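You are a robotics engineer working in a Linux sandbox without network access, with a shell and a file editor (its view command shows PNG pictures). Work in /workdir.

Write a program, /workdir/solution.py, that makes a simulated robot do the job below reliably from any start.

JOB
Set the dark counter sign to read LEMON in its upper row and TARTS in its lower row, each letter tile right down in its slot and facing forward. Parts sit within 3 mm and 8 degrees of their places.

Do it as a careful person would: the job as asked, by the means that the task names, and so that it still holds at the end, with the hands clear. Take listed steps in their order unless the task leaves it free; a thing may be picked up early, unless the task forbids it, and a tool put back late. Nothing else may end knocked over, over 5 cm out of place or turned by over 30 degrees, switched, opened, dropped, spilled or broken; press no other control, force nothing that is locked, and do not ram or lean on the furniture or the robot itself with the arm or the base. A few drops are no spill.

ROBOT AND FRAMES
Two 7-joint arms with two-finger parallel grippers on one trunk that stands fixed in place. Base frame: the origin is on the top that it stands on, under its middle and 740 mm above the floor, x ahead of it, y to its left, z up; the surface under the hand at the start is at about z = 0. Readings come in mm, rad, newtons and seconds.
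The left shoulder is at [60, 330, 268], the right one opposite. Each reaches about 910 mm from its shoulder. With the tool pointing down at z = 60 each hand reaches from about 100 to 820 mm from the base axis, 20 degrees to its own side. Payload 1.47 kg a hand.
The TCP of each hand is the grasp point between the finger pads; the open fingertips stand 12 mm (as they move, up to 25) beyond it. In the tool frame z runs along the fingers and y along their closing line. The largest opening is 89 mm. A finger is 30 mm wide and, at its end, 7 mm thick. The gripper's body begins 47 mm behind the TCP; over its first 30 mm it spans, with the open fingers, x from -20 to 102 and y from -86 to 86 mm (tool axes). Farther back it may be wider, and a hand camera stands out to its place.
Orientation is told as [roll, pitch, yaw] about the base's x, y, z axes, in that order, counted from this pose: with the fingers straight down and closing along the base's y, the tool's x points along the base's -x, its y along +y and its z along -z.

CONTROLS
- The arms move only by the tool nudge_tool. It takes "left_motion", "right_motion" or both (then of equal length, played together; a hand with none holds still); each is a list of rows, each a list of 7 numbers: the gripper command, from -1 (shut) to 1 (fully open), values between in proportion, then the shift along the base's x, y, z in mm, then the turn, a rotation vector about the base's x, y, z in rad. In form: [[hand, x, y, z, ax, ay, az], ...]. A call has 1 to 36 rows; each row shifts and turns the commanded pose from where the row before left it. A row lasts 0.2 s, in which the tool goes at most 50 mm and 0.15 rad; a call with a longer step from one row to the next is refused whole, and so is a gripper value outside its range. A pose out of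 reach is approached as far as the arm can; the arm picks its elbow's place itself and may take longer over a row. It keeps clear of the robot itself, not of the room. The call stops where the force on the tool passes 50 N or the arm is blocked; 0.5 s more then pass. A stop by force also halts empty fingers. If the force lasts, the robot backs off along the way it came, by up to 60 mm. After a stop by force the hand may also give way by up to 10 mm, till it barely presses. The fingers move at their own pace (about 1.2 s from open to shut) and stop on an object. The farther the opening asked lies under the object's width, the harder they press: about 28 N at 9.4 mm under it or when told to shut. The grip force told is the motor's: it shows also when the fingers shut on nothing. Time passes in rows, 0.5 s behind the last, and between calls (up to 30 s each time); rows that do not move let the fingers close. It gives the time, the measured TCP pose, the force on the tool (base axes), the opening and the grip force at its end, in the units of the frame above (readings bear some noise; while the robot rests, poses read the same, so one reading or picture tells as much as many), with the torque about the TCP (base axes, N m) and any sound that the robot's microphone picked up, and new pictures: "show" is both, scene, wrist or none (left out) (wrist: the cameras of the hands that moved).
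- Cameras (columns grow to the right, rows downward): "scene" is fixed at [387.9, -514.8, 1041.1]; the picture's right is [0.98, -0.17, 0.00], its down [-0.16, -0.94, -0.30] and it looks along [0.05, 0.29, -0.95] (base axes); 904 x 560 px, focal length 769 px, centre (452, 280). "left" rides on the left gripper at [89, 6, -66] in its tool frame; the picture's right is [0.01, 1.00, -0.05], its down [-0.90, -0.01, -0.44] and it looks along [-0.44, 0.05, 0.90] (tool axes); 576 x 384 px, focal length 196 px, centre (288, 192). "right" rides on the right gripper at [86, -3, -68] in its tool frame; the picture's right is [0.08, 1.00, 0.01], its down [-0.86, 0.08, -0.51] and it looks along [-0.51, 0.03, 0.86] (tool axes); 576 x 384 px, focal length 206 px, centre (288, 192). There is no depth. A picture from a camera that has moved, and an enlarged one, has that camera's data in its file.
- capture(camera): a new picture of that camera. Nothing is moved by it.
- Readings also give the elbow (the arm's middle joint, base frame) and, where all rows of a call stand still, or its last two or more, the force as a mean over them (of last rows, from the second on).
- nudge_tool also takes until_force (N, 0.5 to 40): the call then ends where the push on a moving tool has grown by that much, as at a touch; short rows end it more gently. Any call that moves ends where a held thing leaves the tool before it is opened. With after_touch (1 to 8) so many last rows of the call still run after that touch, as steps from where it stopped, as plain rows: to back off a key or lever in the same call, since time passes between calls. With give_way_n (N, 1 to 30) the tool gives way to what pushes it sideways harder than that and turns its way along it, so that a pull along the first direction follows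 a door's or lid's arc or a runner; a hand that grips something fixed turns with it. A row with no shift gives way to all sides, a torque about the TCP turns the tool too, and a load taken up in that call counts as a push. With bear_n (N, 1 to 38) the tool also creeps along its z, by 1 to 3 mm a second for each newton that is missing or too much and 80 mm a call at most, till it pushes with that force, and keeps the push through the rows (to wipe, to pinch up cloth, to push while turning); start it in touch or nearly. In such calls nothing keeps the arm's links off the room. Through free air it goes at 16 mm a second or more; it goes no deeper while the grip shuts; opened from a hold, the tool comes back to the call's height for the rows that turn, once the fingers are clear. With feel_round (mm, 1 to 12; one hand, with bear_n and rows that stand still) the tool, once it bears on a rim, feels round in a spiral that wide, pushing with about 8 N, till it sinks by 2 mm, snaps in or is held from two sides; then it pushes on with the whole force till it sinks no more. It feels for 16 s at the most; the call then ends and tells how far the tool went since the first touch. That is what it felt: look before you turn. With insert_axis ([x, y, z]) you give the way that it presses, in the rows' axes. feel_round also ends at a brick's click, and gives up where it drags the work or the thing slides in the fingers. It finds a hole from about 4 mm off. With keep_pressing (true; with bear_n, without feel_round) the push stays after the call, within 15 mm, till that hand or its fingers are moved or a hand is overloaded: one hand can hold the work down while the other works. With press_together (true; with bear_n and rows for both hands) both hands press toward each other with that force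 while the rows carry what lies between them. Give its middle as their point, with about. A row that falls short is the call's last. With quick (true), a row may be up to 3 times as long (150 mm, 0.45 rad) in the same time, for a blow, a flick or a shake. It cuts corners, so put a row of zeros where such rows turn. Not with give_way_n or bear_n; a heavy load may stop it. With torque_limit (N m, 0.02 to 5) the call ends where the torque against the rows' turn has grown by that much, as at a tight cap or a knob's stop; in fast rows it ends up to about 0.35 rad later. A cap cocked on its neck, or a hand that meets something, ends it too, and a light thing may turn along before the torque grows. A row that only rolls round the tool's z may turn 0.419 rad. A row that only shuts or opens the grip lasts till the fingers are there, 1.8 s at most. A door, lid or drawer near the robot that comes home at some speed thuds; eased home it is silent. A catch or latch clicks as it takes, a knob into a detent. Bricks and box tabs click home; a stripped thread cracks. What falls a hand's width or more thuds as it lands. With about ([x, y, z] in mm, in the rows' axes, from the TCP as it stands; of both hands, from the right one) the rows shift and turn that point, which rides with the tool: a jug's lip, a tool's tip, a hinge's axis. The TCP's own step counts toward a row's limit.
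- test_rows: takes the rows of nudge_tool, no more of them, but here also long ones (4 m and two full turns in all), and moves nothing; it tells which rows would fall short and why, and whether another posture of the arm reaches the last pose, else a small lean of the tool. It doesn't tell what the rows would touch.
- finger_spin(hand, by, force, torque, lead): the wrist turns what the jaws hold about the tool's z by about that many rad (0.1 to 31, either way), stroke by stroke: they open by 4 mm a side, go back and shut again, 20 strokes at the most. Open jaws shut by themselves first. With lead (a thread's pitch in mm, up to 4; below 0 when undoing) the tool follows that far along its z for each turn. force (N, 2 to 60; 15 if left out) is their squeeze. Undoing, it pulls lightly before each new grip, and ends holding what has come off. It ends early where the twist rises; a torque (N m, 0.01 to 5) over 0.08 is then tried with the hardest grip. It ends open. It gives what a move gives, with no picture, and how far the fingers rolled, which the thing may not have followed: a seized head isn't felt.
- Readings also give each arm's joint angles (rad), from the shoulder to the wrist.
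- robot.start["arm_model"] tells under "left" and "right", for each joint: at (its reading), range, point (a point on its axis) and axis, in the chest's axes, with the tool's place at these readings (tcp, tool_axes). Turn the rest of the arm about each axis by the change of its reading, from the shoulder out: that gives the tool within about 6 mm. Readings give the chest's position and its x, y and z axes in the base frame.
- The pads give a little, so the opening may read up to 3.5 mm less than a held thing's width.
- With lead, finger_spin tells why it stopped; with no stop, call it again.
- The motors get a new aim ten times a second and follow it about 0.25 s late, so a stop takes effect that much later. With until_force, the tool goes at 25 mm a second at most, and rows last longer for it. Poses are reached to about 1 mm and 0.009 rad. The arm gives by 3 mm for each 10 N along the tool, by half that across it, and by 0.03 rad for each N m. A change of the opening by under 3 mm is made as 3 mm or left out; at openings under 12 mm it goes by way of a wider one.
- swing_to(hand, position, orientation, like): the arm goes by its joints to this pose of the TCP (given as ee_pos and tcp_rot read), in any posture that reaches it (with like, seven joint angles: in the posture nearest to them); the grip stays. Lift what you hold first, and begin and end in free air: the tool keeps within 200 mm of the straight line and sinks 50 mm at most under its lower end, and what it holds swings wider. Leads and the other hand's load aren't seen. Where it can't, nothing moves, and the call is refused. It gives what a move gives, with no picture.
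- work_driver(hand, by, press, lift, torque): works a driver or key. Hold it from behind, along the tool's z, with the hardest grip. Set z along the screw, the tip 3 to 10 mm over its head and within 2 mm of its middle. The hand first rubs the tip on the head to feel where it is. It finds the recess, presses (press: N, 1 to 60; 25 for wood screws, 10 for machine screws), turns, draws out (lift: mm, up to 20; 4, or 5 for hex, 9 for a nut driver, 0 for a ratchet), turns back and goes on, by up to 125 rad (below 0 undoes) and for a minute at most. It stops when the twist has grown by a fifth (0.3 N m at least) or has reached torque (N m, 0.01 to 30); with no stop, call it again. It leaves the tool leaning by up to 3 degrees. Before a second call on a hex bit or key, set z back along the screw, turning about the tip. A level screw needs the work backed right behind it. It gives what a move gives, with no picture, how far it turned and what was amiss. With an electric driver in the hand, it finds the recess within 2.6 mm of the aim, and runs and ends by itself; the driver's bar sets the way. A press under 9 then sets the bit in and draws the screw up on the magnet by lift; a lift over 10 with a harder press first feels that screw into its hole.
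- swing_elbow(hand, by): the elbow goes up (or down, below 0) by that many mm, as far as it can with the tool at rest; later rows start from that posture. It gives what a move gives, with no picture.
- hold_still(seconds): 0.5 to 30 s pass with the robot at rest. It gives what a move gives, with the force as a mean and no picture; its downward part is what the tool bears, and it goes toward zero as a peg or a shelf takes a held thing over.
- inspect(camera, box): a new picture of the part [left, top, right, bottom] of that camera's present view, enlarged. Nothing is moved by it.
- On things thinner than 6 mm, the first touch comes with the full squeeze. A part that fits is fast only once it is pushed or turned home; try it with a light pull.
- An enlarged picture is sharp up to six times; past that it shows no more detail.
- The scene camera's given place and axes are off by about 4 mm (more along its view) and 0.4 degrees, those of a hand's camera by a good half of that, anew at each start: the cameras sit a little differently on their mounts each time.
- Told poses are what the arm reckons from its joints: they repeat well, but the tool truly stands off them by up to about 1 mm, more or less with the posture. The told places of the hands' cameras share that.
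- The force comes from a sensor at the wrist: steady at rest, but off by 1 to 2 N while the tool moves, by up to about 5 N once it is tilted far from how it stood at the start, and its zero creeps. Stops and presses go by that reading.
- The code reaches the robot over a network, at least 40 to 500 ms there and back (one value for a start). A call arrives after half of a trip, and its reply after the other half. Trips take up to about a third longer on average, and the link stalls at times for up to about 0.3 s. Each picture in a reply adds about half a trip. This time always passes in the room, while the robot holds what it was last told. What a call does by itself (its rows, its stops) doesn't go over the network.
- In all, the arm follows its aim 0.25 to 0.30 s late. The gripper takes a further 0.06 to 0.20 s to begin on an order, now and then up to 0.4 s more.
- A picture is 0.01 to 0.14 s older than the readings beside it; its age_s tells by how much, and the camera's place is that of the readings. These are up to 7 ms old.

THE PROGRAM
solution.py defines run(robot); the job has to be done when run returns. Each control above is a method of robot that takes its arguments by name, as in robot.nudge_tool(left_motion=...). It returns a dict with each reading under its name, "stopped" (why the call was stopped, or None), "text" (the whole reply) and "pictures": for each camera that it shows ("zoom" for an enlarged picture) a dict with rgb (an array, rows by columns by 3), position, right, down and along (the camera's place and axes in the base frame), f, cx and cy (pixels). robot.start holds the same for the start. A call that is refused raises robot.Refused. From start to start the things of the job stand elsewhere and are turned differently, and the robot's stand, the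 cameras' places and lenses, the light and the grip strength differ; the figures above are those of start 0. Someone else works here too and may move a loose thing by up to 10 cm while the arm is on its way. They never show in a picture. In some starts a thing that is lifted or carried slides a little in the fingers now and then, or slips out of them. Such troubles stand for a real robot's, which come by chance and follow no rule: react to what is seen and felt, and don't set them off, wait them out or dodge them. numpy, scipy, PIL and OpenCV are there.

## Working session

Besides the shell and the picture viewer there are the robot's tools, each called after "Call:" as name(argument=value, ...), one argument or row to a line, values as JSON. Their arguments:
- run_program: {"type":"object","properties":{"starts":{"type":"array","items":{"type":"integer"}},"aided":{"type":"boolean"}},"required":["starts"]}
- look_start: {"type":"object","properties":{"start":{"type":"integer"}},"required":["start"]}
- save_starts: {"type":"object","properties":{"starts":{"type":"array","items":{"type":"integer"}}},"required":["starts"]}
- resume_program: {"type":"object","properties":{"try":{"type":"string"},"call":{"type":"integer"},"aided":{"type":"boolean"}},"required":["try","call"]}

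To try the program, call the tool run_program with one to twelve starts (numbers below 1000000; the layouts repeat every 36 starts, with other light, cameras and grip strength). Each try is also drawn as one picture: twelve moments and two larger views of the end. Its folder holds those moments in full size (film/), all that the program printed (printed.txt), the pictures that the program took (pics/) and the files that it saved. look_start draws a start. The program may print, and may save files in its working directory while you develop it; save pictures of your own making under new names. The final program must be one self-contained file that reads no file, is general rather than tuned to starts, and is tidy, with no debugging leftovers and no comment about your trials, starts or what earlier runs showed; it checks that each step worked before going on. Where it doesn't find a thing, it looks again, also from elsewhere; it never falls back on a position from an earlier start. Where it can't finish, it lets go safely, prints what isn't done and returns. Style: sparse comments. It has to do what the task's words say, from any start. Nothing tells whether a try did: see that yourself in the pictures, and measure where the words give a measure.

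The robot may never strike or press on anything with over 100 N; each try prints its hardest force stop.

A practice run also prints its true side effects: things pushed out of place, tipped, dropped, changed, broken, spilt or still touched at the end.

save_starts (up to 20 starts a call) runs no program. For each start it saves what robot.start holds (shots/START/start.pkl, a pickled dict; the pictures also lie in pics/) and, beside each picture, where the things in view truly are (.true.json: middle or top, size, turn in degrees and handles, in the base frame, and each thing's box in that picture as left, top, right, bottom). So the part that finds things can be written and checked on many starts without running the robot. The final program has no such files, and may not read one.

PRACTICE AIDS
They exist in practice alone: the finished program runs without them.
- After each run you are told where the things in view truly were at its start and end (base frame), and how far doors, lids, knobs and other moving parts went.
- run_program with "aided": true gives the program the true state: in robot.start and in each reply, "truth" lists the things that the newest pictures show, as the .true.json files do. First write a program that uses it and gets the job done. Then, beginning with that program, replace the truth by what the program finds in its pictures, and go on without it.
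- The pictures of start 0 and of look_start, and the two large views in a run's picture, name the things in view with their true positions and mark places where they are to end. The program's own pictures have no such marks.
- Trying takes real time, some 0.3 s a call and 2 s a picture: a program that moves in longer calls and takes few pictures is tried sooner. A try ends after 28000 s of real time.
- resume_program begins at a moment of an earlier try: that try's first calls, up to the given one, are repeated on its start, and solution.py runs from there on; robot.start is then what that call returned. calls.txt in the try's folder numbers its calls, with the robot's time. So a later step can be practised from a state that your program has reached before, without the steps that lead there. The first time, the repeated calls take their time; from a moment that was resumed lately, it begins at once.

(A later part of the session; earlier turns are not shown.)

View /workdir/view/a.png

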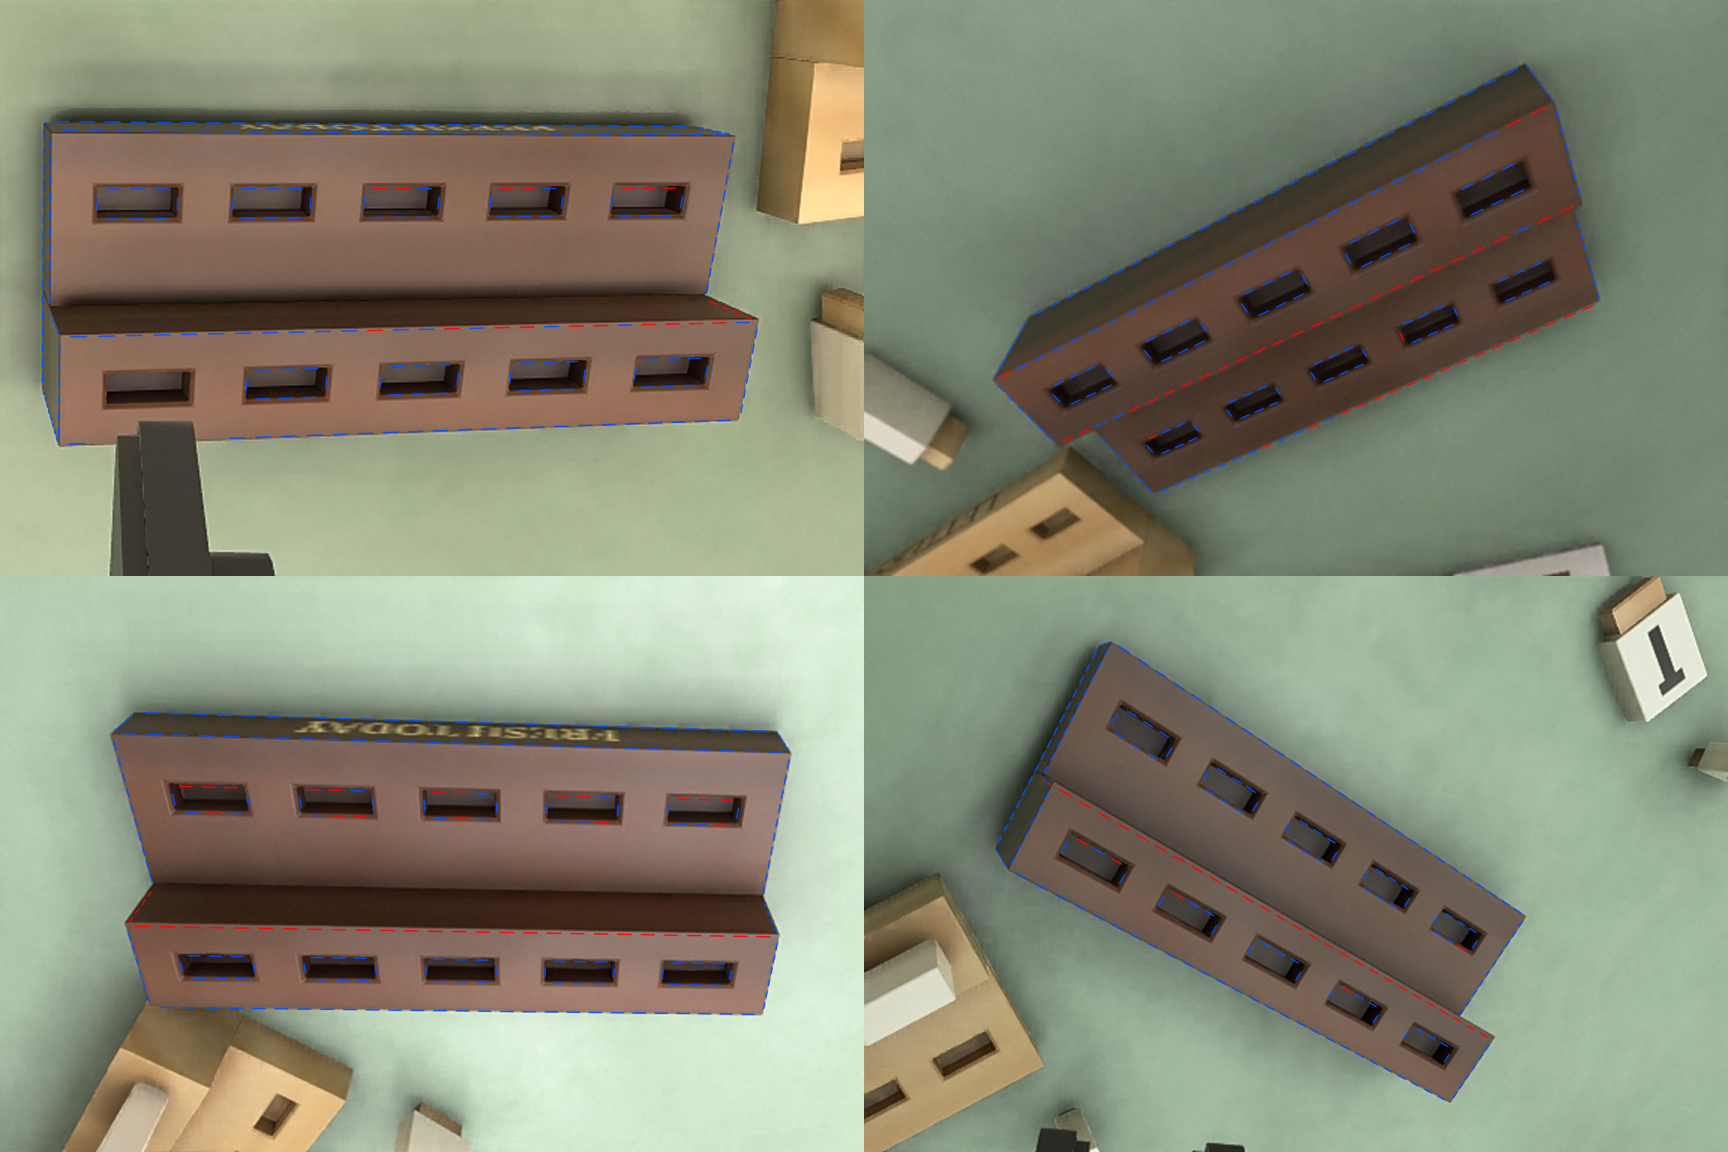

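```bash
cd /workdir && ls && wc -l src/*.py && cat src/a_geometry.py src/b_arm.py
```

```text
col.py
exp
lib.py
mont.py
ov.py
pics
rec.py
runs
shots
solution.py
src
start0
t_geo.py
t_wall.py
truth.py
view
  107 src/a_geometry.py
  169 src/b_arm.py
  180 src/c_view.py
  227 src/d_fit.py
   25 src/e_things.py
  295 src/f_rig.py
 1003 total
"""Sets the counter sign to LEMON / TARTS: maps the counter, reads the tiles, seats and checks each."""
import itertools

import cv2
import numpy as np
from scipy import ndimage
from scipy.spatial.transform import Rotation

WORDS = ("LEMON", "TARTS")
HANDS = ("left", "right")
X, Y, Z = np.eye(3)
TOOL_DOWN = np.diag([-1.0, 1.0, -1.0])
FULL_OPEN = 89.0


class Trouble(Exception):
    """A step did not work; the robot has to look again before it goes on."""


# ---------------------------------------------------------------- geometry

def turn(vector):
    return Rotation.from_rotvec(vector).as_matrix()


def turn_of(matrix):
    return Rotation.from_matrix(matrix).as_rotvec()


def norm(v):
    return np.sqrt(np.sum(np.square(v), axis=-1))


def unit(v):
    return v / np.maximum(norm(v), 1e-9)[..., None]


def wrap(angle):
    return (angle + np.pi) % (2 * np.pi) - np.pi


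def frame(position=(0, 0, 0), axes=np.eye(3)):
    position, axes = np.asarray(position, float), np.asarray(axes, float)
    T = np.zeros(np.broadcast_shapes(position.shape[:-1], axes.shape[:-2]) + (4, 4))
    T[..., :3, :3], T[..., :3, 3], T[..., 3, 3] = axes, position, 1
    return T


def inverse(T):
    return np.linalg.inv(T)


def apply(T, points):
    return np.asarray(points, float) @ np.swapaxes(T[..., :3, :3], -1, -2) + T[..., None, :3, 3]


def shifted(T, shift):
    return frame(T[..., :3, 3] + shift, T[..., :3, :3])


def grid(*axes):
    return np.stack(np.meshgrid(*axes, indexing="ij"), -1).reshape(-1, len(axes)).astype(float)


def box(T, low, high, rounding=0.0):
    """A solid (frame, half sizes, radius of its upright edges) between two corners given in T."""
    low, high = np.asarray(low, float), np.asarray(high, float)
    return T @ frame((low + high) / 2), np.abs(high - low) / 2, rounding


def corners(solid):
    return apply(solid[0], grid((-1, 1), (-1, 1), (-1, 1)) * solid[1])


def distance_to(solids, points):
    """Signed distance from each point to the nearest solid."""
    flat = points.reshape(-1, 3)
    best = np.full(len(flat), 150.0)
    for T, half, rounding in solids:
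        q = np.abs((flat - T[:3, 3]) @ T[:3, :3]) - half
        near = np.flatnonzero((q[:, 0] < best) & (q[:, 1] < best) & (q[:, 2] < best))
        a, b, c = q[near, 0] + rounding, q[near, 1] + rounding, q[near, 2]
        side = np.hypot(np.maximum(a, 0), np.maximum(b, 0)) + np.minimum(np.maximum(a, b), 0) - rounding
        d = np.hypot(np.maximum(side, 0), np.maximum(c, 0)) + np.minimum(np.maximum(side, c), 0)
        best[near] = np.minimum(best[near], d)
    return best.reshape(points.shape[:-1])


def hidden(eyes, points, solids, grow=0.0):
    """Whether a solid, grown by so much, lies between each eye and its point."""
    eyes, points = np.broadcast_arrays(eyes, points)
    out = np.zeros(points.shape[:-1], bool)
    for T, half, _ in solids:
        a = (points - T[:3, 3]) @ T[:3, :3]
        d = (eyes - points) @ T[:3, :3] + 1e-9
        t0, t1 = (-half - grow - a) / d, (half + grow - a) / d
        enter, leave = np.minimum(t0, t1).max(-1), np.maximum(t0, t1).min(-1)
        out |= (enter < leave) & (leave > 0) & (enter < 1)
    return out


def behind_balls(eye, points, balls):
    rays = points - eye
    to_ball = balls[:, :3] - eye
    along = np.clip(unit(rays) @ to_ball.T, 0, norm(rays)[:, None])
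    miss = norm(to_ball) ** 2 - 2 * along * (unit(rays) @ to_ball.T) + along ** 2
    return ((miss < balls[:, 3] ** 2) & (along > 0)).any(1)


# ---------------------------------------------------------------- the robot's own shape

# Balls (link, x, y, z, radius) about the right shoulder, with all joints at zero; the left arm mirrors them.
LINK_BALLS = np.array([
    (1, 0, 0, -55, 50), (1, 0, 0, 0, 50), (1, 0, 45, 0, 48),
    (2, 0, 78, 0, 51), (2, 0, 84, 60, 46), (2, 0, 78, 120, 51), (2, 0, 15, 120, 50), (2, 0, 0, 175, 49),
    (3, 12, 0, 235, 48), (3, 50, 0, 290, 47), (3, 52, -40, 293, 46),
    (4, 52, -70, 293, 48), (4, 14, -76, 345, 43), (4, -25, -68, 398, 46), (4, -25, -5, 402, 44),
    (4, -25, 0, 455, 42),
    (5, -25, -8, 505, 40), (5, -25, -45, 545, 35), (5, -25, -68, 590, 35), (5, -25, -58, 635, 43),
    (6, -25, -5, 635, 44), (6, -65, 0, 640, 44), (6, -101, 0, 600, 45), (6, -101, 0, 665, 42),
    (6, -101, 0, 715, 54)], float)


def tip_reach(width):
    """How far the fingertips stand beyond the TCP: they swing on 55 mm links."""
    return np.sqrt(55.0 ** 2 - (width / 2 - 9) ** 2) - 29.8


def finger_balls(width):
    tip, pad = tip_reach(width), width / 2
    plate = grid(np.linspace(-11.5, 11.5, 5), [pad + 3.5], tip - np.linspace(3.5, 38, 7), [3.7])
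    ends = grid((-14.5, 14.5), (pad + 1, pad + 6), [tip - 0.5], [0.6])
    back = grid((-8, 0, 8), [pad + 9], tip - np.linspace(16, 40, 4), [4.7])
    pivot, joint = np.array([35.0, -91.0]), np.array([pad + 26, tip - 61])
    along = unit(joint - pivot)
    bend = pivot + 42 * along + 18 * np.array([along[1], -along[0]])
    links = [(0, y, z, 10.5) for y, z in
             ((pad + 10, tip - 47), (pad + 18, tip - 55), joint - (1, 1), (joint + bend) / 2, bend, (bend + pivot) / 2)]
    one = np.vstack([plate, ends, back, links])
    return np.vstack([one, one * (1, -1, 1, 1)])


def rough_finger_balls(width):
    tip, pad = tip_reach(width), width / 2
    return np.array([(0, s * y, z, r) for s in (-1, 1) for y, z, r in
                     ((pad + 4, tip - 10, 19), (pad + 10, tip - 38, 20), (pad + 25, tip - 72, 22))])


def palm_balls(lens):
    front = grid([0], np.linspace(-32, 32, 4), [-64], [23])
    middle = grid([0], (-22, 0, 22), [-90], [32])
    back = grid([0], (-13, 13), [-125], [41])
    case = grid([-45], [0], (-108, -90), [22])
    camera = [(*(lens + (5, 0, -9)), 22), (*(lens * 0.75 + (4, 0, -42)), 14), (*(lens * 0.5 + (8, 0, -72)), 14)]
    return np.vstack([front, middle, back, case, camera])


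def hand_solids(tool, width):
    tip, pad = tip_reach(width), width / 2
    solids = [box(tool, (-22, -52, -150), (22, 52, -46)), box(tool, (-38, -52, -150), (38, 52, -85))]
    for s in (-1, 1):
        solids += [box(tool, (-16, s * pad, tip - 44), (16, s * (pad + 7), tip)),
                   box(tool, (-13, s * (pad + 6), tip - 44), (13, s * (pad + 14), tip - 10)),
                   box(tool, (-11, s * (pad + 2), -95), (11, s * (pad + 22), tip - 38)),
                   box(tool, (-11, s * 10, -95), (11, s * (pad + 44), tip - 48))]
    return solids


def trunk_solids():
    """The mast between the arms: its foot, its plate and its leaning post."""
    origin = frame()
    post = frame((-8, 0, 105), turn(-0.255 * Y))
    return [box(origin, (-56, -56, -12), (56, 56, 46), 56), box(origin, (-45, -42, 40), (45, 42, 88), 30),
            box(origin, (-112, -28, 85), (74, 28, 111), 6), box(post, (-20, -17, 0), (20, 17, 900), 12)]


class Arm:
    """Kinematics of one arm; joint vectors may come in batches."""

    def __init__(self, model, chest):
        self.limits = np.array(model["range"], float)
        T, axes, points = frame(chest), [], []
        for at, point, axis in zip(model["at"], model["point"], unit(np.array(model["axis"], float))):
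            axes.append(T[:3, :3] @ axis)
            points.append(apply(T, [point])[0])
            T = T @ frame(point, turn(-at * axis)) @ frame(-np.array(point))
        self.axes, self.points = np.array(axes), np.array(points)
        self.tool = T @ frame(model["tcp"], turn(turn_of(np.array(model["tool_axes"]).T)))
        self.shoulder = self.points[0]
        self.signs = np.sign(self.axes.sum(1))
        self.bulk = LINK_BALLS[:, 1:4] * (1, -np.sign(self.shoulder[1]), 1) + self.shoulder
        self.skews = [np.cross(np.eye(3), a) for a in self.axes]
        foot = frame(self.shoulder * (1, 1, 0))
        self.base = [box(foot, (-48, -48, 0), (48, 48, 215), 48), box(foot, (-64, -64, -12), (64, 64, 16), 64),
                     box(foot, (-100, -25, 0), (0, 25, 65))]

    def links(self, q):
        q = np.atleast_2d(q)
        out = [frame(np.zeros((len(q), 3)))]
        for i, K in enumerate(self.skews):
            R = np.eye(3) + np.sin(q[:, i, None, None]) * K + (1 - np.cos(q[:, i, None, None])) * (K @ K)
            out.append(out[-1] @ frame(self.points[i] - R @ self.points[i], R))
        return np.stack(out, 1)

    def pose(self, q):
        T = self.links(q)[:, 7] @ self.tool
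        return T if np.ndim(q) == 2 else T[0]

    def balls(self, q, on_tool):
        """Centres (n, balls, 3) and radii of the links' balls, then of those given in the tool frame."""
        links = self.links(q)
        own = links[:, LINK_BALLS[:, 0].astype(int)]
        centres = np.einsum("nkij,kj->nki", own[..., :3, :3], self.bulk) + own[..., :3, 3]
        tool = apply(links[:, 7] @ self.tool, on_tool[:, :3])
        return np.concatenate([centres, tool], 1), np.r_[LINK_BALLS[:, 4], on_tool[:, 3]]

    def follow(self, goals, q, rounds=30, clamp=False):
        """Least joint motion from q to the goals, and whether each was reached."""
        q = np.array(q, float, ndmin=2)
        goals = np.broadcast_to(goals, (len(q), 4, 4))
        busy = np.arange(len(q))
        for _ in range(rounds):
            links = self.links(q[busy])
            tool = links[:, 7] @ self.tool
            error = np.c_[(goals[busy, :3, 3] - tool[:, :3, 3]) / 300,
                          turn_of(goals[busy, :3, :3] @ tool[:, :3, :3].swapaxes(1, 2))]
            far = norm(error) > 3e-4
            busy, links, tool, error = busy[far], links[far, :7], tool[far], error[far]
            if not len(busy):
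                break
            axes = np.einsum("nkij,kj->nki", links[..., :3, :3], self.axes)
            points = np.einsum("nkij,kj->nki", links[..., :3, :3], self.points) + links[..., :3, 3]
            Jt = np.concatenate([np.cross(axes, tool[:, None, :3, 3] - points) / 300, axes], 2)
            step = (Jt @ np.linalg.solve(Jt.swapaxes(1, 2) @ Jt + 1e-3 * np.eye(6), error[..., None]))[..., 0]
            q[busy] += step * np.minimum(1, 0.3 / np.abs(step).max(1))[:, None]
            if clamp:
                q[:, :6] = np.clip(q[:, :6], self.limits[:6, 0] + 0.1, self.limits[:6, 1] - 0.1)
        reached = np.ones(len(q), bool)
        reached[busy] = False
        return q, reached

    def slack(self, q):
        return np.minimum(q - self.limits[:, 0], self.limits[:, 1] - q).min(-1)

    def postures(self, goals, leans=(0.0,)):
        """Postures that reach the goals with the elbow leaning so far aside: (goal index, joints)."""
        goals = np.reshape(goals, (-1, 4, 4))
        index = np.repeat(np.arange(len(goals)), len(leans))
        lean = np.tile(leans, len(goals))
        G = goals[index]
        wrist = G[:, :3, 3] - 247 * G[:, :3, 2] - self.shoulder
        heading = np.arctan2(wrist[:, 1], wrist[:, 0])
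        facing = turn(np.outer(heading, Z))
        wrist = wrist - 76 * unit(np.cross(G[:, :3, 2], facing[:, :, 1]))
        upper, fore, span = 297.7, 351.2, np.clip(norm(wrist), 125, 640)
        rise = np.arctan2(wrist[:, 2], np.sum(wrist * facing[:, :, 0], 1))
        pitch = np.pi / 2 - rise - np.arccos((upper ** 2 + span ** 2 - fore ** 2) / (2 * upper * span)) - 0.177
        elbow = np.pi + 0.4 - np.arccos((upper ** 2 + fore ** 2 - span ** 2) / (2 * upper * fore))
        upper_arm = turn(unit(wrist) * lean[:, None]) @ facing @ turn(np.outer(pitch, Y))
        hand = (upper_arm @ turn(np.outer(elbow, Y))).swapaxes(1, 2) @ G[:, :3, :3] @ self.tool[:3, :3].T
        shoulder, wrist_joints = self._angles(upper_arm), self._angles(hand)
        shoulder = np.where((np.abs(shoulder[0][:, 2]) < np.pi / 2)[:, None], *shoulder)
        seeds = np.vstack([np.c_[shoulder, elbow, w] for w in wrist_joints])
        keep = np.abs(seeds[:, 4]) < 2.2
        index = np.tile(index, 2)[keep]
        q, reached = self.follow(goals[index], seeds[keep] * self.signs, clamp=True)
        q[:, 6] = wrap(q[:, 6])
        good = reached & (self.slack(q) > 0.06)
        return index[good], q[good]

    @staticmethod
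    def _angles(R):
        """Both sets of z-y-z angles of the rotations."""
        a, c = np.arctan2(R[:, 1, 2], R[:, 0, 2]), np.arctan2(R[:, 2, 1], -R[:, 2, 0])
        b = np.arccos(np.clip(R[:, 2, 2], -1, 1))
        return np.c_[a, b, c], np.c_[wrap(a + np.pi), -b, wrap(c + np.pi)]
```

```bash
cd /workdir && cat src/c_view.py src/d_fit.py src/e_things.py
```

```text
# ---------------------------------------------------------------- cameras and colours

def log_colours(rgb, blur):
    """Per pixel: green against red, green against blue, and brightness."""
    L = np.log(cv2.GaussianBlur(rgb.astype(np.float32), (0, 0), blur) + 8)
    return np.stack([L[..., 1] - L[..., 0], L[..., 1] - L[..., 2], L[..., 1]], -1)


def ramp(value, zero, one):
    return np.clip((value - zero) / (one - zero), 0, 1)


def camera_frame(picture):
    axes = np.array([picture["right"], picture["down"], picture["along"]], float).T
    return frame(picture["position"], turn(turn_of(axes)))


class Camera:
    def __init__(self, name, picture, tool=None):
        self.name = name
        self.f = float(picture["f"])
        self.centre = np.array([picture["cx"], picture["cy"]], float)
        self.size = np.array(picture["rgb"].shape[1::-1])
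        self.mount = None if tool is None else inverse(tool) @ camera_frame(picture)
        self.error = np.zeros(6)
        self.green = self.grey = None

    def correction(self):
        return frame(self.error[:3], turn(self.error[3:]))

    def learn_colours(self, views, counter=None):
        """Takes the green counter and, once it is known, the grey wall as this camera's colour references."""
        pixels = np.vstack([v.colours[::2, ::2][v.clear[::2, ::2]] for v in views])
        pixels = pixels[pixels[:, 2] > np.median(pixels[:, 2]) - 0.6]
        edges = np.arange(-0.4, 0.6, 0.005)
        density = ndimage.gaussian_filter(np.histogram2d(pixels[:, 0], pixels[:, 1], (edges, edges))[0], 2.0)
        peaks = np.argwhere((density == ndimage.maximum_filter(density, 9)) & (density > 0.04 * density.max()))
        weight, peaks = density[tuple(peaks.T)], edges[peaks] + 0.0025
        green = peaks[np.argmax(weight * (peaks[:, 0] > peaks[:, 0].max() - 0.04))]
        self.green = np.median(pixels[norm(pixels[:, :2] - green) < 0.035], axis=0)
        self.grey = self.green[:2] - 0.1
        if counter is None:
            return
        across = np.arange(counter.low[1], counter.high[1], 10)
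        wall = apply(counter.pose, grid([counter.high[0]], across, np.arange(20, 300, 10)))
        pixels = np.vstack([v.colours_at(wall) for v in views])
        pixels = pixels[pixels[:, 0] < self.green[0] - 0.05]
        if len(pixels) > 100:
            self.grey = np.median(pixels[:, :2], axis=0)

    def tones(self, colours):
        """Redness (counter 0, grey 1), yellowness (grey 0) and brightness (counter 0)."""
        span = self.green[0] - self.grey[0]
        return ((self.green[0] - colours[..., 0]) / span, (colours[..., 1] - self.grey[1]) / span,
                colours[..., 2] - self.green[2])


class View:
    """One picture, with what of the robot stood in it."""

    def __init__(self, camera, picture, solids, balls):
        self.camera, self.solids, self.balls = camera, solids, balls
        self.rgb = np.asarray(picture["rgb"])
        self.told = camera_frame(picture)
        self.f = float(picture["f"])
        self.centre = np.array([picture["cx"], picture["cy"]], float) - 0.5
        self.colours = log_colours(self.rgb, 0.8)
        width, height = camera.size
        rays = self.rays(grid(np.arange(1.5, height, 4), np.arange(1.5, width, 4))[:, ::-1])
        ends = self.eye + rays * np.minimum(self.eye[2] / np.maximum(-rays[:, 2:], 1e-3), 3000)
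        robot = hidden(self.eye, ends, solids, 2) | behind_balls(self.eye, ends, balls + (0, 0, 0, 9))
        robot = ndimage.binary_dilation(robot.reshape(height // 4, -1))
        self.clear = ~np.kron(robot, np.ones((4, 4), bool))

    @property
    def pose(self):
        return self.told @ self.camera.correction()

    @property
    def eye(self):
        return self.pose[:3, 3]

    @property
    def tool(self):
        return self.told @ inverse(self.camera.mount)

    def project(self, points):
        pose = self.pose
        local = (points - pose[:3, 3]) @ pose[:3, :3]
        return self.centre + self.f * local[..., :2] / np.maximum(local[..., 2:], 1e-3)

    def rays(self, pixels):
        return unit(np.c_[(pixels - self.centre) / self.f, np.ones(len(pixels))]) @ self.pose[:3, :3].T

    def within(self, pixels, border=0):
        return np.all((pixels >= border) & (pixels <= self.camera.size - 1 - border), -1)

    def colours_at(self, points):
        pixels = self.project(points)
        column, row = np.rint(pixels[self.within(pixels)]).astype(int).T
        return self.colours[row, column][self.clear[row, column]]

    def materials(self):
        """Per pixel, how much it looks like counter, tile, wood and dark wood; last, whether it counts."""
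        red, yellow, light = self.camera.tones(self.colours)
        counter = ramp(red, 0.7, 0.45) * ramp(light, -1.3, -1.0)
        warm = ramp(red + 0.4 * yellow, 1.95, 2.35)
        dark = warm * ramp(light + 0.25 * yellow, -0.05, -0.35)
        pale = (1 - counter) * (1 - warm) * ramp(light, -0.75, -0.45)
        layers = [counter, pale, warm - dark, dark, np.ones_like(red)]
        return (np.stack(layers, -1) * self.clear[..., None]).astype(np.float32)


COUNTER, PALE, WOOD, DARK, SEEN = range(5)


def sample(image, pixels):
    """Bilinear samples of an image, zero outside it."""
    flat = np.clip(pixels.reshape(-1, 2), -9, 5000).astype(np.float32)
    rows = np.vstack([flat, np.zeros((1024 - len(flat) % 1024, 2), np.float32)]).reshape(-1, 1024, 2)
    layers = image.reshape(image.shape[:2] + (-1,))
    parts = [cv2.remap(np.ascontiguousarray(layers[..., i:i + 4]), rows, None, cv2.INTER_LINEAR)
             for i in range(0, layers.shape[2], 4)]
    values = np.hstack([p.reshape(rows.shape[0] * 1024, -1) for p in parts])[:len(flat)]
    return values.reshape(pixels.shape[:-1] + image.shape[2:])


class Counter:
    """The green top: a frame whose x points at the wall, and the top's extent in it."""

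    def __init__(self, views):
        step = 6.0
        xs, ys = np.arange(-700, 1400, step), np.arange(-1300, 1300, step)
        cells = grid(xs, ys, [-4]).reshape(len(xs), len(ys), 3)
        green, border = np.zeros((2, len(xs), len(ys)), bool)
        for view in views:
            seen = sample(view.materials(), view.project(cells)) * (view.eye[2] > 0.3 * norm(cells - view.eye))[..., None]
            here = ndimage.binary_opening(seen[..., COUNTER] > 0.5, iterations=2)
            other = ndimage.binary_opening(seen[..., SEEN] - seen[..., COUNTER] > 0.5, iterations=2)
            green |= here
            border |= here & ndimage.binary_dilation(other)
        labels, _ = ndimage.label(ndimage.binary_dilation(green, iterations=5))
        green &= labels == np.argmax(np.bincount(labels[green]))
        rim, border = cells[green & ~ndimage.binary_erosion(green)], cells[border & green]
        angles = np.radians(np.arange(0, 360, 0.25))
        normals = np.c_[np.cos(angles), np.sin(angles), 0 * angles]
        outermost = np.sort(rim @ normals.T, axis=0)[-12]
        support = np.exp(-np.square((border @ normals.T - outermost + 4) / 10)).sum(0)
        sides = np.argmax(support.reshape(4, -1).sum(0)) + 360 * np.arange(4)
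        long_sides = min((sides[::2], sides[1::2]), key=lambda pair: outermost[pair].sum())
        wall = max(long_sides, key=lambda k: self._wall_likeness(views, rim, normals[k]))
        self.pose = frame(axes=turn(angles[wall] * Z))
        local = np.sort(rim @ self.pose[:3, :2], axis=0)
        self.low, self.high = local[12], local[-12]
        depth = border @ self.pose[:3, 0]
        self.high[0] = np.median(np.r_[depth[depth > self.high[0] - 25], self.high[0]])

    @staticmethod
    def _wall_likeness(views, rim, normal):
        """The wall is lighter and less red than the floor beyond the opposite rim, and rather ahead than behind."""
        along = np.cross(Z, normal)
        strip = grid(np.max(rim @ normal) + np.arange(20, 200, 10), np.linspace(min(rim @ along), max(rim @ along), 99))
        tones = np.vstack([v.colours_at(strip @ [normal, along]) - v.camera.green for v in views])
        red, yellow, light = np.median(tones, axis=0) if len(tones) > 30 else (-0.17, -0.05, -0.2)
        return light + 3 * (red - yellow) + 0.6 * normal[0]

    def inset(self, points):
        """How far the points lie inside the top's rim."""
        local = points @ self.pose[:3, :2]
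        return np.minimum(local - self.low, self.high - local).min(-1)

    def from_wall(self, points):
        return self.high[0] - points @ self.pose[:3, 0]

    def neighbours(self):
        """Room kept for the counters to both sides and for what stands on them."""
        return [box(self.pose, (self.low[0], edge + side * gap, -50), (self.high[0], edge + side * 900, top))
                for edge, side in ((self.low[1], -1), (self.high[1], 1)) for gap, top in ((0, 40), (130, 260))]


# ---------------------------------------------------------------- shapes and their fit to pictures

# Proportions of the set at scale 1; the scale itself is measured on the sign.
TILE_HALF = np.array([18.0, 7.0, 22.0])
TANG_HALF = np.array([13.0, 4.5, 6.0])
TILE_FOOT = TILE_HALF[2] + 2 * TANG_HALF[2]
TILE_ROUNDING = 1.0
SLOT_PITCH = 46.0
SLOT_HALF = np.array([13.5, 5.0])
SLOT_CHAMFER = np.array([1.2, 1.2])
RACK_HALF_DEPTH, RACK_END, RACK_STEP = 48.0, 6.0, 12.0
ROW_PLACES = ((30.0, 54.0), (-24.0, 24.0))


def edge(a, b, normal_1, normal_2, rounding=0.0, piece=6.0, trim=1.5):
    """Short pieces of an edge: rows of (middle, half extent, both face normals, rounding)."""
    a, b = np.asarray(a, float), np.asarray(b, float)
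    a, b = a + trim * unit(b - a), b - trim * unit(b - a)
    count = max(1, round(norm(b - a) / piece))
    return [np.r_[a + (b - a) * (k + 0.5) / count, (b - a) / count / 2, normal_1, normal_2, rounding]
            for k in range(count)]


def box_edges(centre, half, rounding):
    rows = []
    for i, j, k in ((0, 1, 2), (1, 2, 0), (2, 0, 1)):
        for s, t in grid((-1, 1), (-1, 1)):
            n1, n2, along = s * np.eye(3)[j], t * np.eye(3)[k], np.eye(3)[i] * half
            middle = centre + (n1 + n2) * half
            rows += edge(middle - along, middle + along, n1, n2, rounding, piece=4.0)
    return rows


def tile_edges():
    tang = box_edges((0, 0, TANG_HALF[2] - TILE_FOOT), TANG_HALF, 0.0)
    return np.array(box_edges(np.zeros(3), TILE_HALF, TILE_ROUNDING) + [e for e in tang if e[2] < -TILE_HALF[2] - 1])


def rack_edges(columns):
    end = X * (columns * SLOT_PITCH / 2 + RACK_END)
    (_, high), (_, low) = ROW_PLACES
    profile = np.array([(0, -RACK_HALF_DEPTH, 0), (0, -RACK_HALF_DEPTH, low), (0, RACK_STEP, low),
                        (0, RACK_STEP, high), (0, RACK_HALF_DEPTH, high), (0, RACK_HALF_DEPTH, 0)])
    faces = (-Y, Z, -Y, Z, Y, -Z)
    rows = []
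    for k, point in enumerate(profile):
        if k != 2:
            rows += edge(point - end, point + end, faces[k - 1], faces[k], piece=9.0)
        for side in (-1, 1):
            rows += edge(point + side * end, profile[(k + 1) % 6] + side * end, side * X, faces[k])
    for (y, z), column in itertools.product(ROW_PLACES, range(columns)):
        mouth = np.array([(column - (columns - 1) / 2) * SLOT_PITCH, y, z - SLOT_CHAMFER[1]])
        for out, along in ((X, Y), (-X, Y), (Y, X), (-Y, X)):
            half = np.r_[SLOT_HALF, 0]
            rows += edge(mouth + (out - along) * half, mouth + (out + along) * half, unit(Z - out), -out, piece=8.0)
    return np.array(rows)


def finger_edges(width):
    tip, rows = tip_reach(width), []
    for side in (-1, 1):
        for x, inner, outer, back in FINGER_STEPS:
            corner = np.array([x, side * (width / 2 + outer), tip - back])
            rows += edge(corner, corner + side * (inner - outer) * Y, X, Z, piece=1.0, trim=0.8)
            rows += edge(corner, corner - 12 * Z, X, side * Y, piece=2.0, trim=2.5)
    return np.array(rows)


FINGER_STEPS = np.array([(16.0, 1.5, 6.0, 0.0), (14.0, 8.0, 12.0, 13.0)])


class Fingers:
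    """The fingers as one picture saw them: they tie its camera to the tool."""
    scale = 1.0

    def __init__(self, view, width):
        self.pose, self.edges = view.tool, finger_edges(width)

    def solids(self):
        return []


def contrast_image(view):
    return view.colours * np.array([3.0, 1.5, 1.0], np.float32)


class Outline:
    """The edges of one thing that one picture should show, and where they are found in it."""

    def __init__(self, view, thing, others=(), behind_robot=True):
        self.view, self.thing = view, thing
        edges = thing.edges
        to_eye = unit(apply(inverse(thing.pose), [view.eye]) / thing.scale - edges[:, :3])
        facing = np.sort([np.sum(to_eye * edges[:, 6:9], 1), np.sum(to_eye * edges[:, 9:12], 1)], axis=0)
        outward = edges[:, 6:9] + edges[:, 9:12]
        grazed = unit(np.cross(to_eye, edges[:, 3:6]))
        grazed *= np.sign(np.sum(grazed * outward, 1))[:, None]
        rim = facing[0] < 0
        points = edges[:, :3] + edges[:, 12:] * (np.where(rim[:, None], grazed, unit(outward)) - outward)
        shown = (facing[1] > 0.05) & (rim | (facing[0] > 0.07))
        for end in (-1, 1):
            ends = self._placed(edges[:, :3] + end * edges[:, 3:6] + 2.5 * to_eye + 0.1 * outward)
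            shown &= view.within(view.project(ends), 3) & ~hidden(view.eye, ends, thing.solids())
            shown &= ~hidden(view.eye, ends, others, 0.7)
            if behind_robot:
                shown &= ~hidden(view.eye, ends, view.solids, 0.5) & ~behind_balls(view.eye, ends, view.balls)
        self.points, self.extents, self.rim = points[shown], edges[shown, 3:6], rim[shown]
        self.zoom = view.f / np.maximum((self._placed(self.points) - view.eye) @ view.pose[:3, 2], 20)
        self.found = self.normals = self.weights = None

    def _placed(self, points):
        return apply(self.thing.pose, points * self.thing.scale)

    def pixels(self):
        return self.view.project(self._placed(self.points))

    def profiles(self, reach, steps):
        """Edge strength across each piece, at offsets (pixels) of up to reach mm."""
        middle = self.pixels()
        along = self.view.project(self._placed(self.points + self.extents)) - middle
        self.normals = unit(along[:, ::-1] * (-1, 1))
        spacing = np.maximum(reach * self.zoom, 3.0) / steps
        offsets = spacing[:, None] * np.arange(-steps - 1, steps + 2)
        spots = (middle[:, None, None] + offsets[:, :, None, None] * self.normals[:, None, None]
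                 + np.linspace(-1, 1, 7)[:, None] * along[:, None, None])
        colours = sample(contrast_image(self.view), spots).mean(2)
        return offsets[:, 1:-1], norm(colours[:, 2:] - colours[:, :-2]) / np.minimum(2 * spacing, 2.5)[:, None]

    def search(self, reach):
        offsets, strength = self.profiles(reach, int(np.clip(2 * reach * self.zoom.max(), 8, 40)))
        before, at, after = strength[:, :-2], strength[:, 1:-1], strength[:, 2:]
        nearness = np.exp(-1.5 * np.square(offsets[:, 1:-1] / offsets[:, -1:]))
        merit = ((at >= before) & (at > after)) * np.sqrt(at) * nearness
        rows, best = np.arange(len(at)), merit.argmax(1)
        before, at, after = before[rows, best], at[rows, best], after[rows, best]
        between = np.clip((after - before) / np.maximum(4 * at - 2 * before - 2 * after, 1e-6), -1, 1)
        offset = offsets[rows, best + 1] + between * (offsets[:, 1] - offsets[:, 0])
        self.found = self.pixels() + offset[:, None] * self.normals
        self.weights = ramp(at, 0.012, 0.05) * (merit.max(1) > 0)

    def misses(self):
        """Distances in mm between the edges and their finds."""
        return np.sum((self.pixels() - self.found) * self.normals, 1) / self.zoom

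    def spread(self):
        return np.hypot(np.where(self.rim, 0.12, 0.25), 0.35 / self.zoom)

    def match(self):
        """The share of the edges that are found in their place."""
        return float(np.mean((self.weights > 0.1) & (np.abs(self.misses()) < 0.2 + 2.5 * self.spread())))


class Unknown:
    """Some values to be fitted: how far off each may be, and how a change of them is made."""

    def __init__(self, doubts, change):
        self.doubts, self.change = np.array(doubts, float), change
        self.total = np.zeros(len(self.doubts))


def freedom(thing, doubts, axes=np.eye(3)):
    """Lets a thing shift along and turn about the axes: six doubts, zero where it cannot."""
    free = np.flatnonzero(doubts)

    def change(values):
        step = np.zeros(6)
        step[free] = values
        thing.pose = frame(thing.pose[:3, 3] + axes @ step[:3], turn(axes @ step[3:]) @ thing.pose[:3, :3])

    return Unknown(np.array(doubts)[free], change)


SLIDING = (10, 10, 0, 0, 0, 0.3)


def fit(make_outlines, unknowns, reaches=(3.0, 2.0, 1.2, 0.8)):
    """Moves the unknowns until the edges lie on those in the pictures; gives the last outlines."""
    doubts = np.concatenate([u.doubts for u in unknowns])
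    outlines = []
    for reach in reaches:
        outlines = [o for o in make_outlines() if len(o.points) >= 4]
        if not outlines:
            break
        for outline in outlines:
            outline.search(reach)
        spread = np.concatenate([o.spread() for o in outlines])
        found = np.concatenate([o.weights for o in outlines])
        misses = np.concatenate([o.misses() for o in outlines])
        columns = []
        for unknown in unknowns:
            for step in np.diag(unknown.doubts * 1e-3):
                unknown.change(step)
                columns.append((np.concatenate([o.misses() for o in outlines]) - misses) * 1e3)
                unknown.change(-step)
        J, total = np.array(columns).T, np.concatenate([u.total for u in unknowns]) / doubts
        step = np.zeros(len(doubts))
        for tolerance in np.geomspace(reach, reach / 8, 6):
            weights = found / spread ** 2 / (1 + np.square((misses + J @ step) / np.hypot(tolerance, 1.5 * spread))) ** 2
            step = -np.linalg.solve((J.T * weights) @ J + np.eye(len(step)), (J.T * weights) @ misses + total)
        parts = np.split(step * doubts, np.cumsum([len(u.doubts) for u in unknowns]))
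        for unknown, part in zip(unknowns, parts):
            unknown.change(part)
            unknown.total += part
    return outlines


def best_shift(outline, motions, reach):
    """Of the trial motions (frames, applied in the base frame), the one that lays most edges on the picture's."""
    offsets, strength = outline.profiles(reach, 60)
    strength = ndimage.gaussian_filter1d(np.minimum(strength, 0.08), 2.0, axis=1)
    moved = outline.view.project(apply(motions @ outline.thing.pose, outline.points * outline.thing.scale))
    across = np.sum((moved - outline.pixels()) * outline.normals, -1)
    column = np.rint(60 + 60 * across / offsets[:, -1]).astype(int)
    hits = strength[np.arange(len(strength)), np.clip(column, 0, 120)] * ((column >= 0) & (column <= 120))
    return motions[np.argmax(hits.sum(1))]


def slide_onto(view, thing, others, span=6.0, angle=0.0):
    """Rough placing of a thing on the counter's plane, ahead of a fit."""
    outline = Outline(view, thing, others)
    if len(outline.points) >= 4:
        trials = grid(*[np.linspace(-span, span, 19)] * 2, [0], np.linspace(-angle, angle, 9 if angle else 1))
        middle = thing.pose[:3, 3]
        motions = frame(middle + trials[:, :3], turn(trials[:, 3:] * Z)) @ frame(-middle)
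        thing.pose = best_shift(outline, motions, 1.6 * span + 2) @ thing.pose


class Tile:
    """Frame: the middle of the pale body, x to the reader's right, y to the back, z up from the tang."""
    edges = tile_edges()

    def __init__(self, pose, scale):
        self.pose, self.scale = pose, scale

    def solids(self):
        half, tang = TILE_HALF * self.scale, TANG_HALF * self.scale
        return [box(self.pose, -half, half), box(self.pose @ frame(-Z * (half[2] + tang[2])), -tang, tang)]


class Rack:
    """The sign or a letter block. Frame: the middle of its foot, x to the reader's right, y to the back."""

    def __init__(self, pose, scale, columns):
        self.pose, self.scale, self.columns = pose, scale, columns
        self.edges = rack_edges(columns)

    def solids(self):
        end, (_, high), (_, low) = self.columns * SLOT_PITCH / 2 + RACK_END, *ROW_PLACES
        return [box(self.pose, self.scale * np.array([-end, front, 0]), self.scale * np.array([end, RACK_HALF_DEPTH, top]))
                for front, top in ((-RACK_HALF_DEPTH, low), (RACK_STEP, high))]
```

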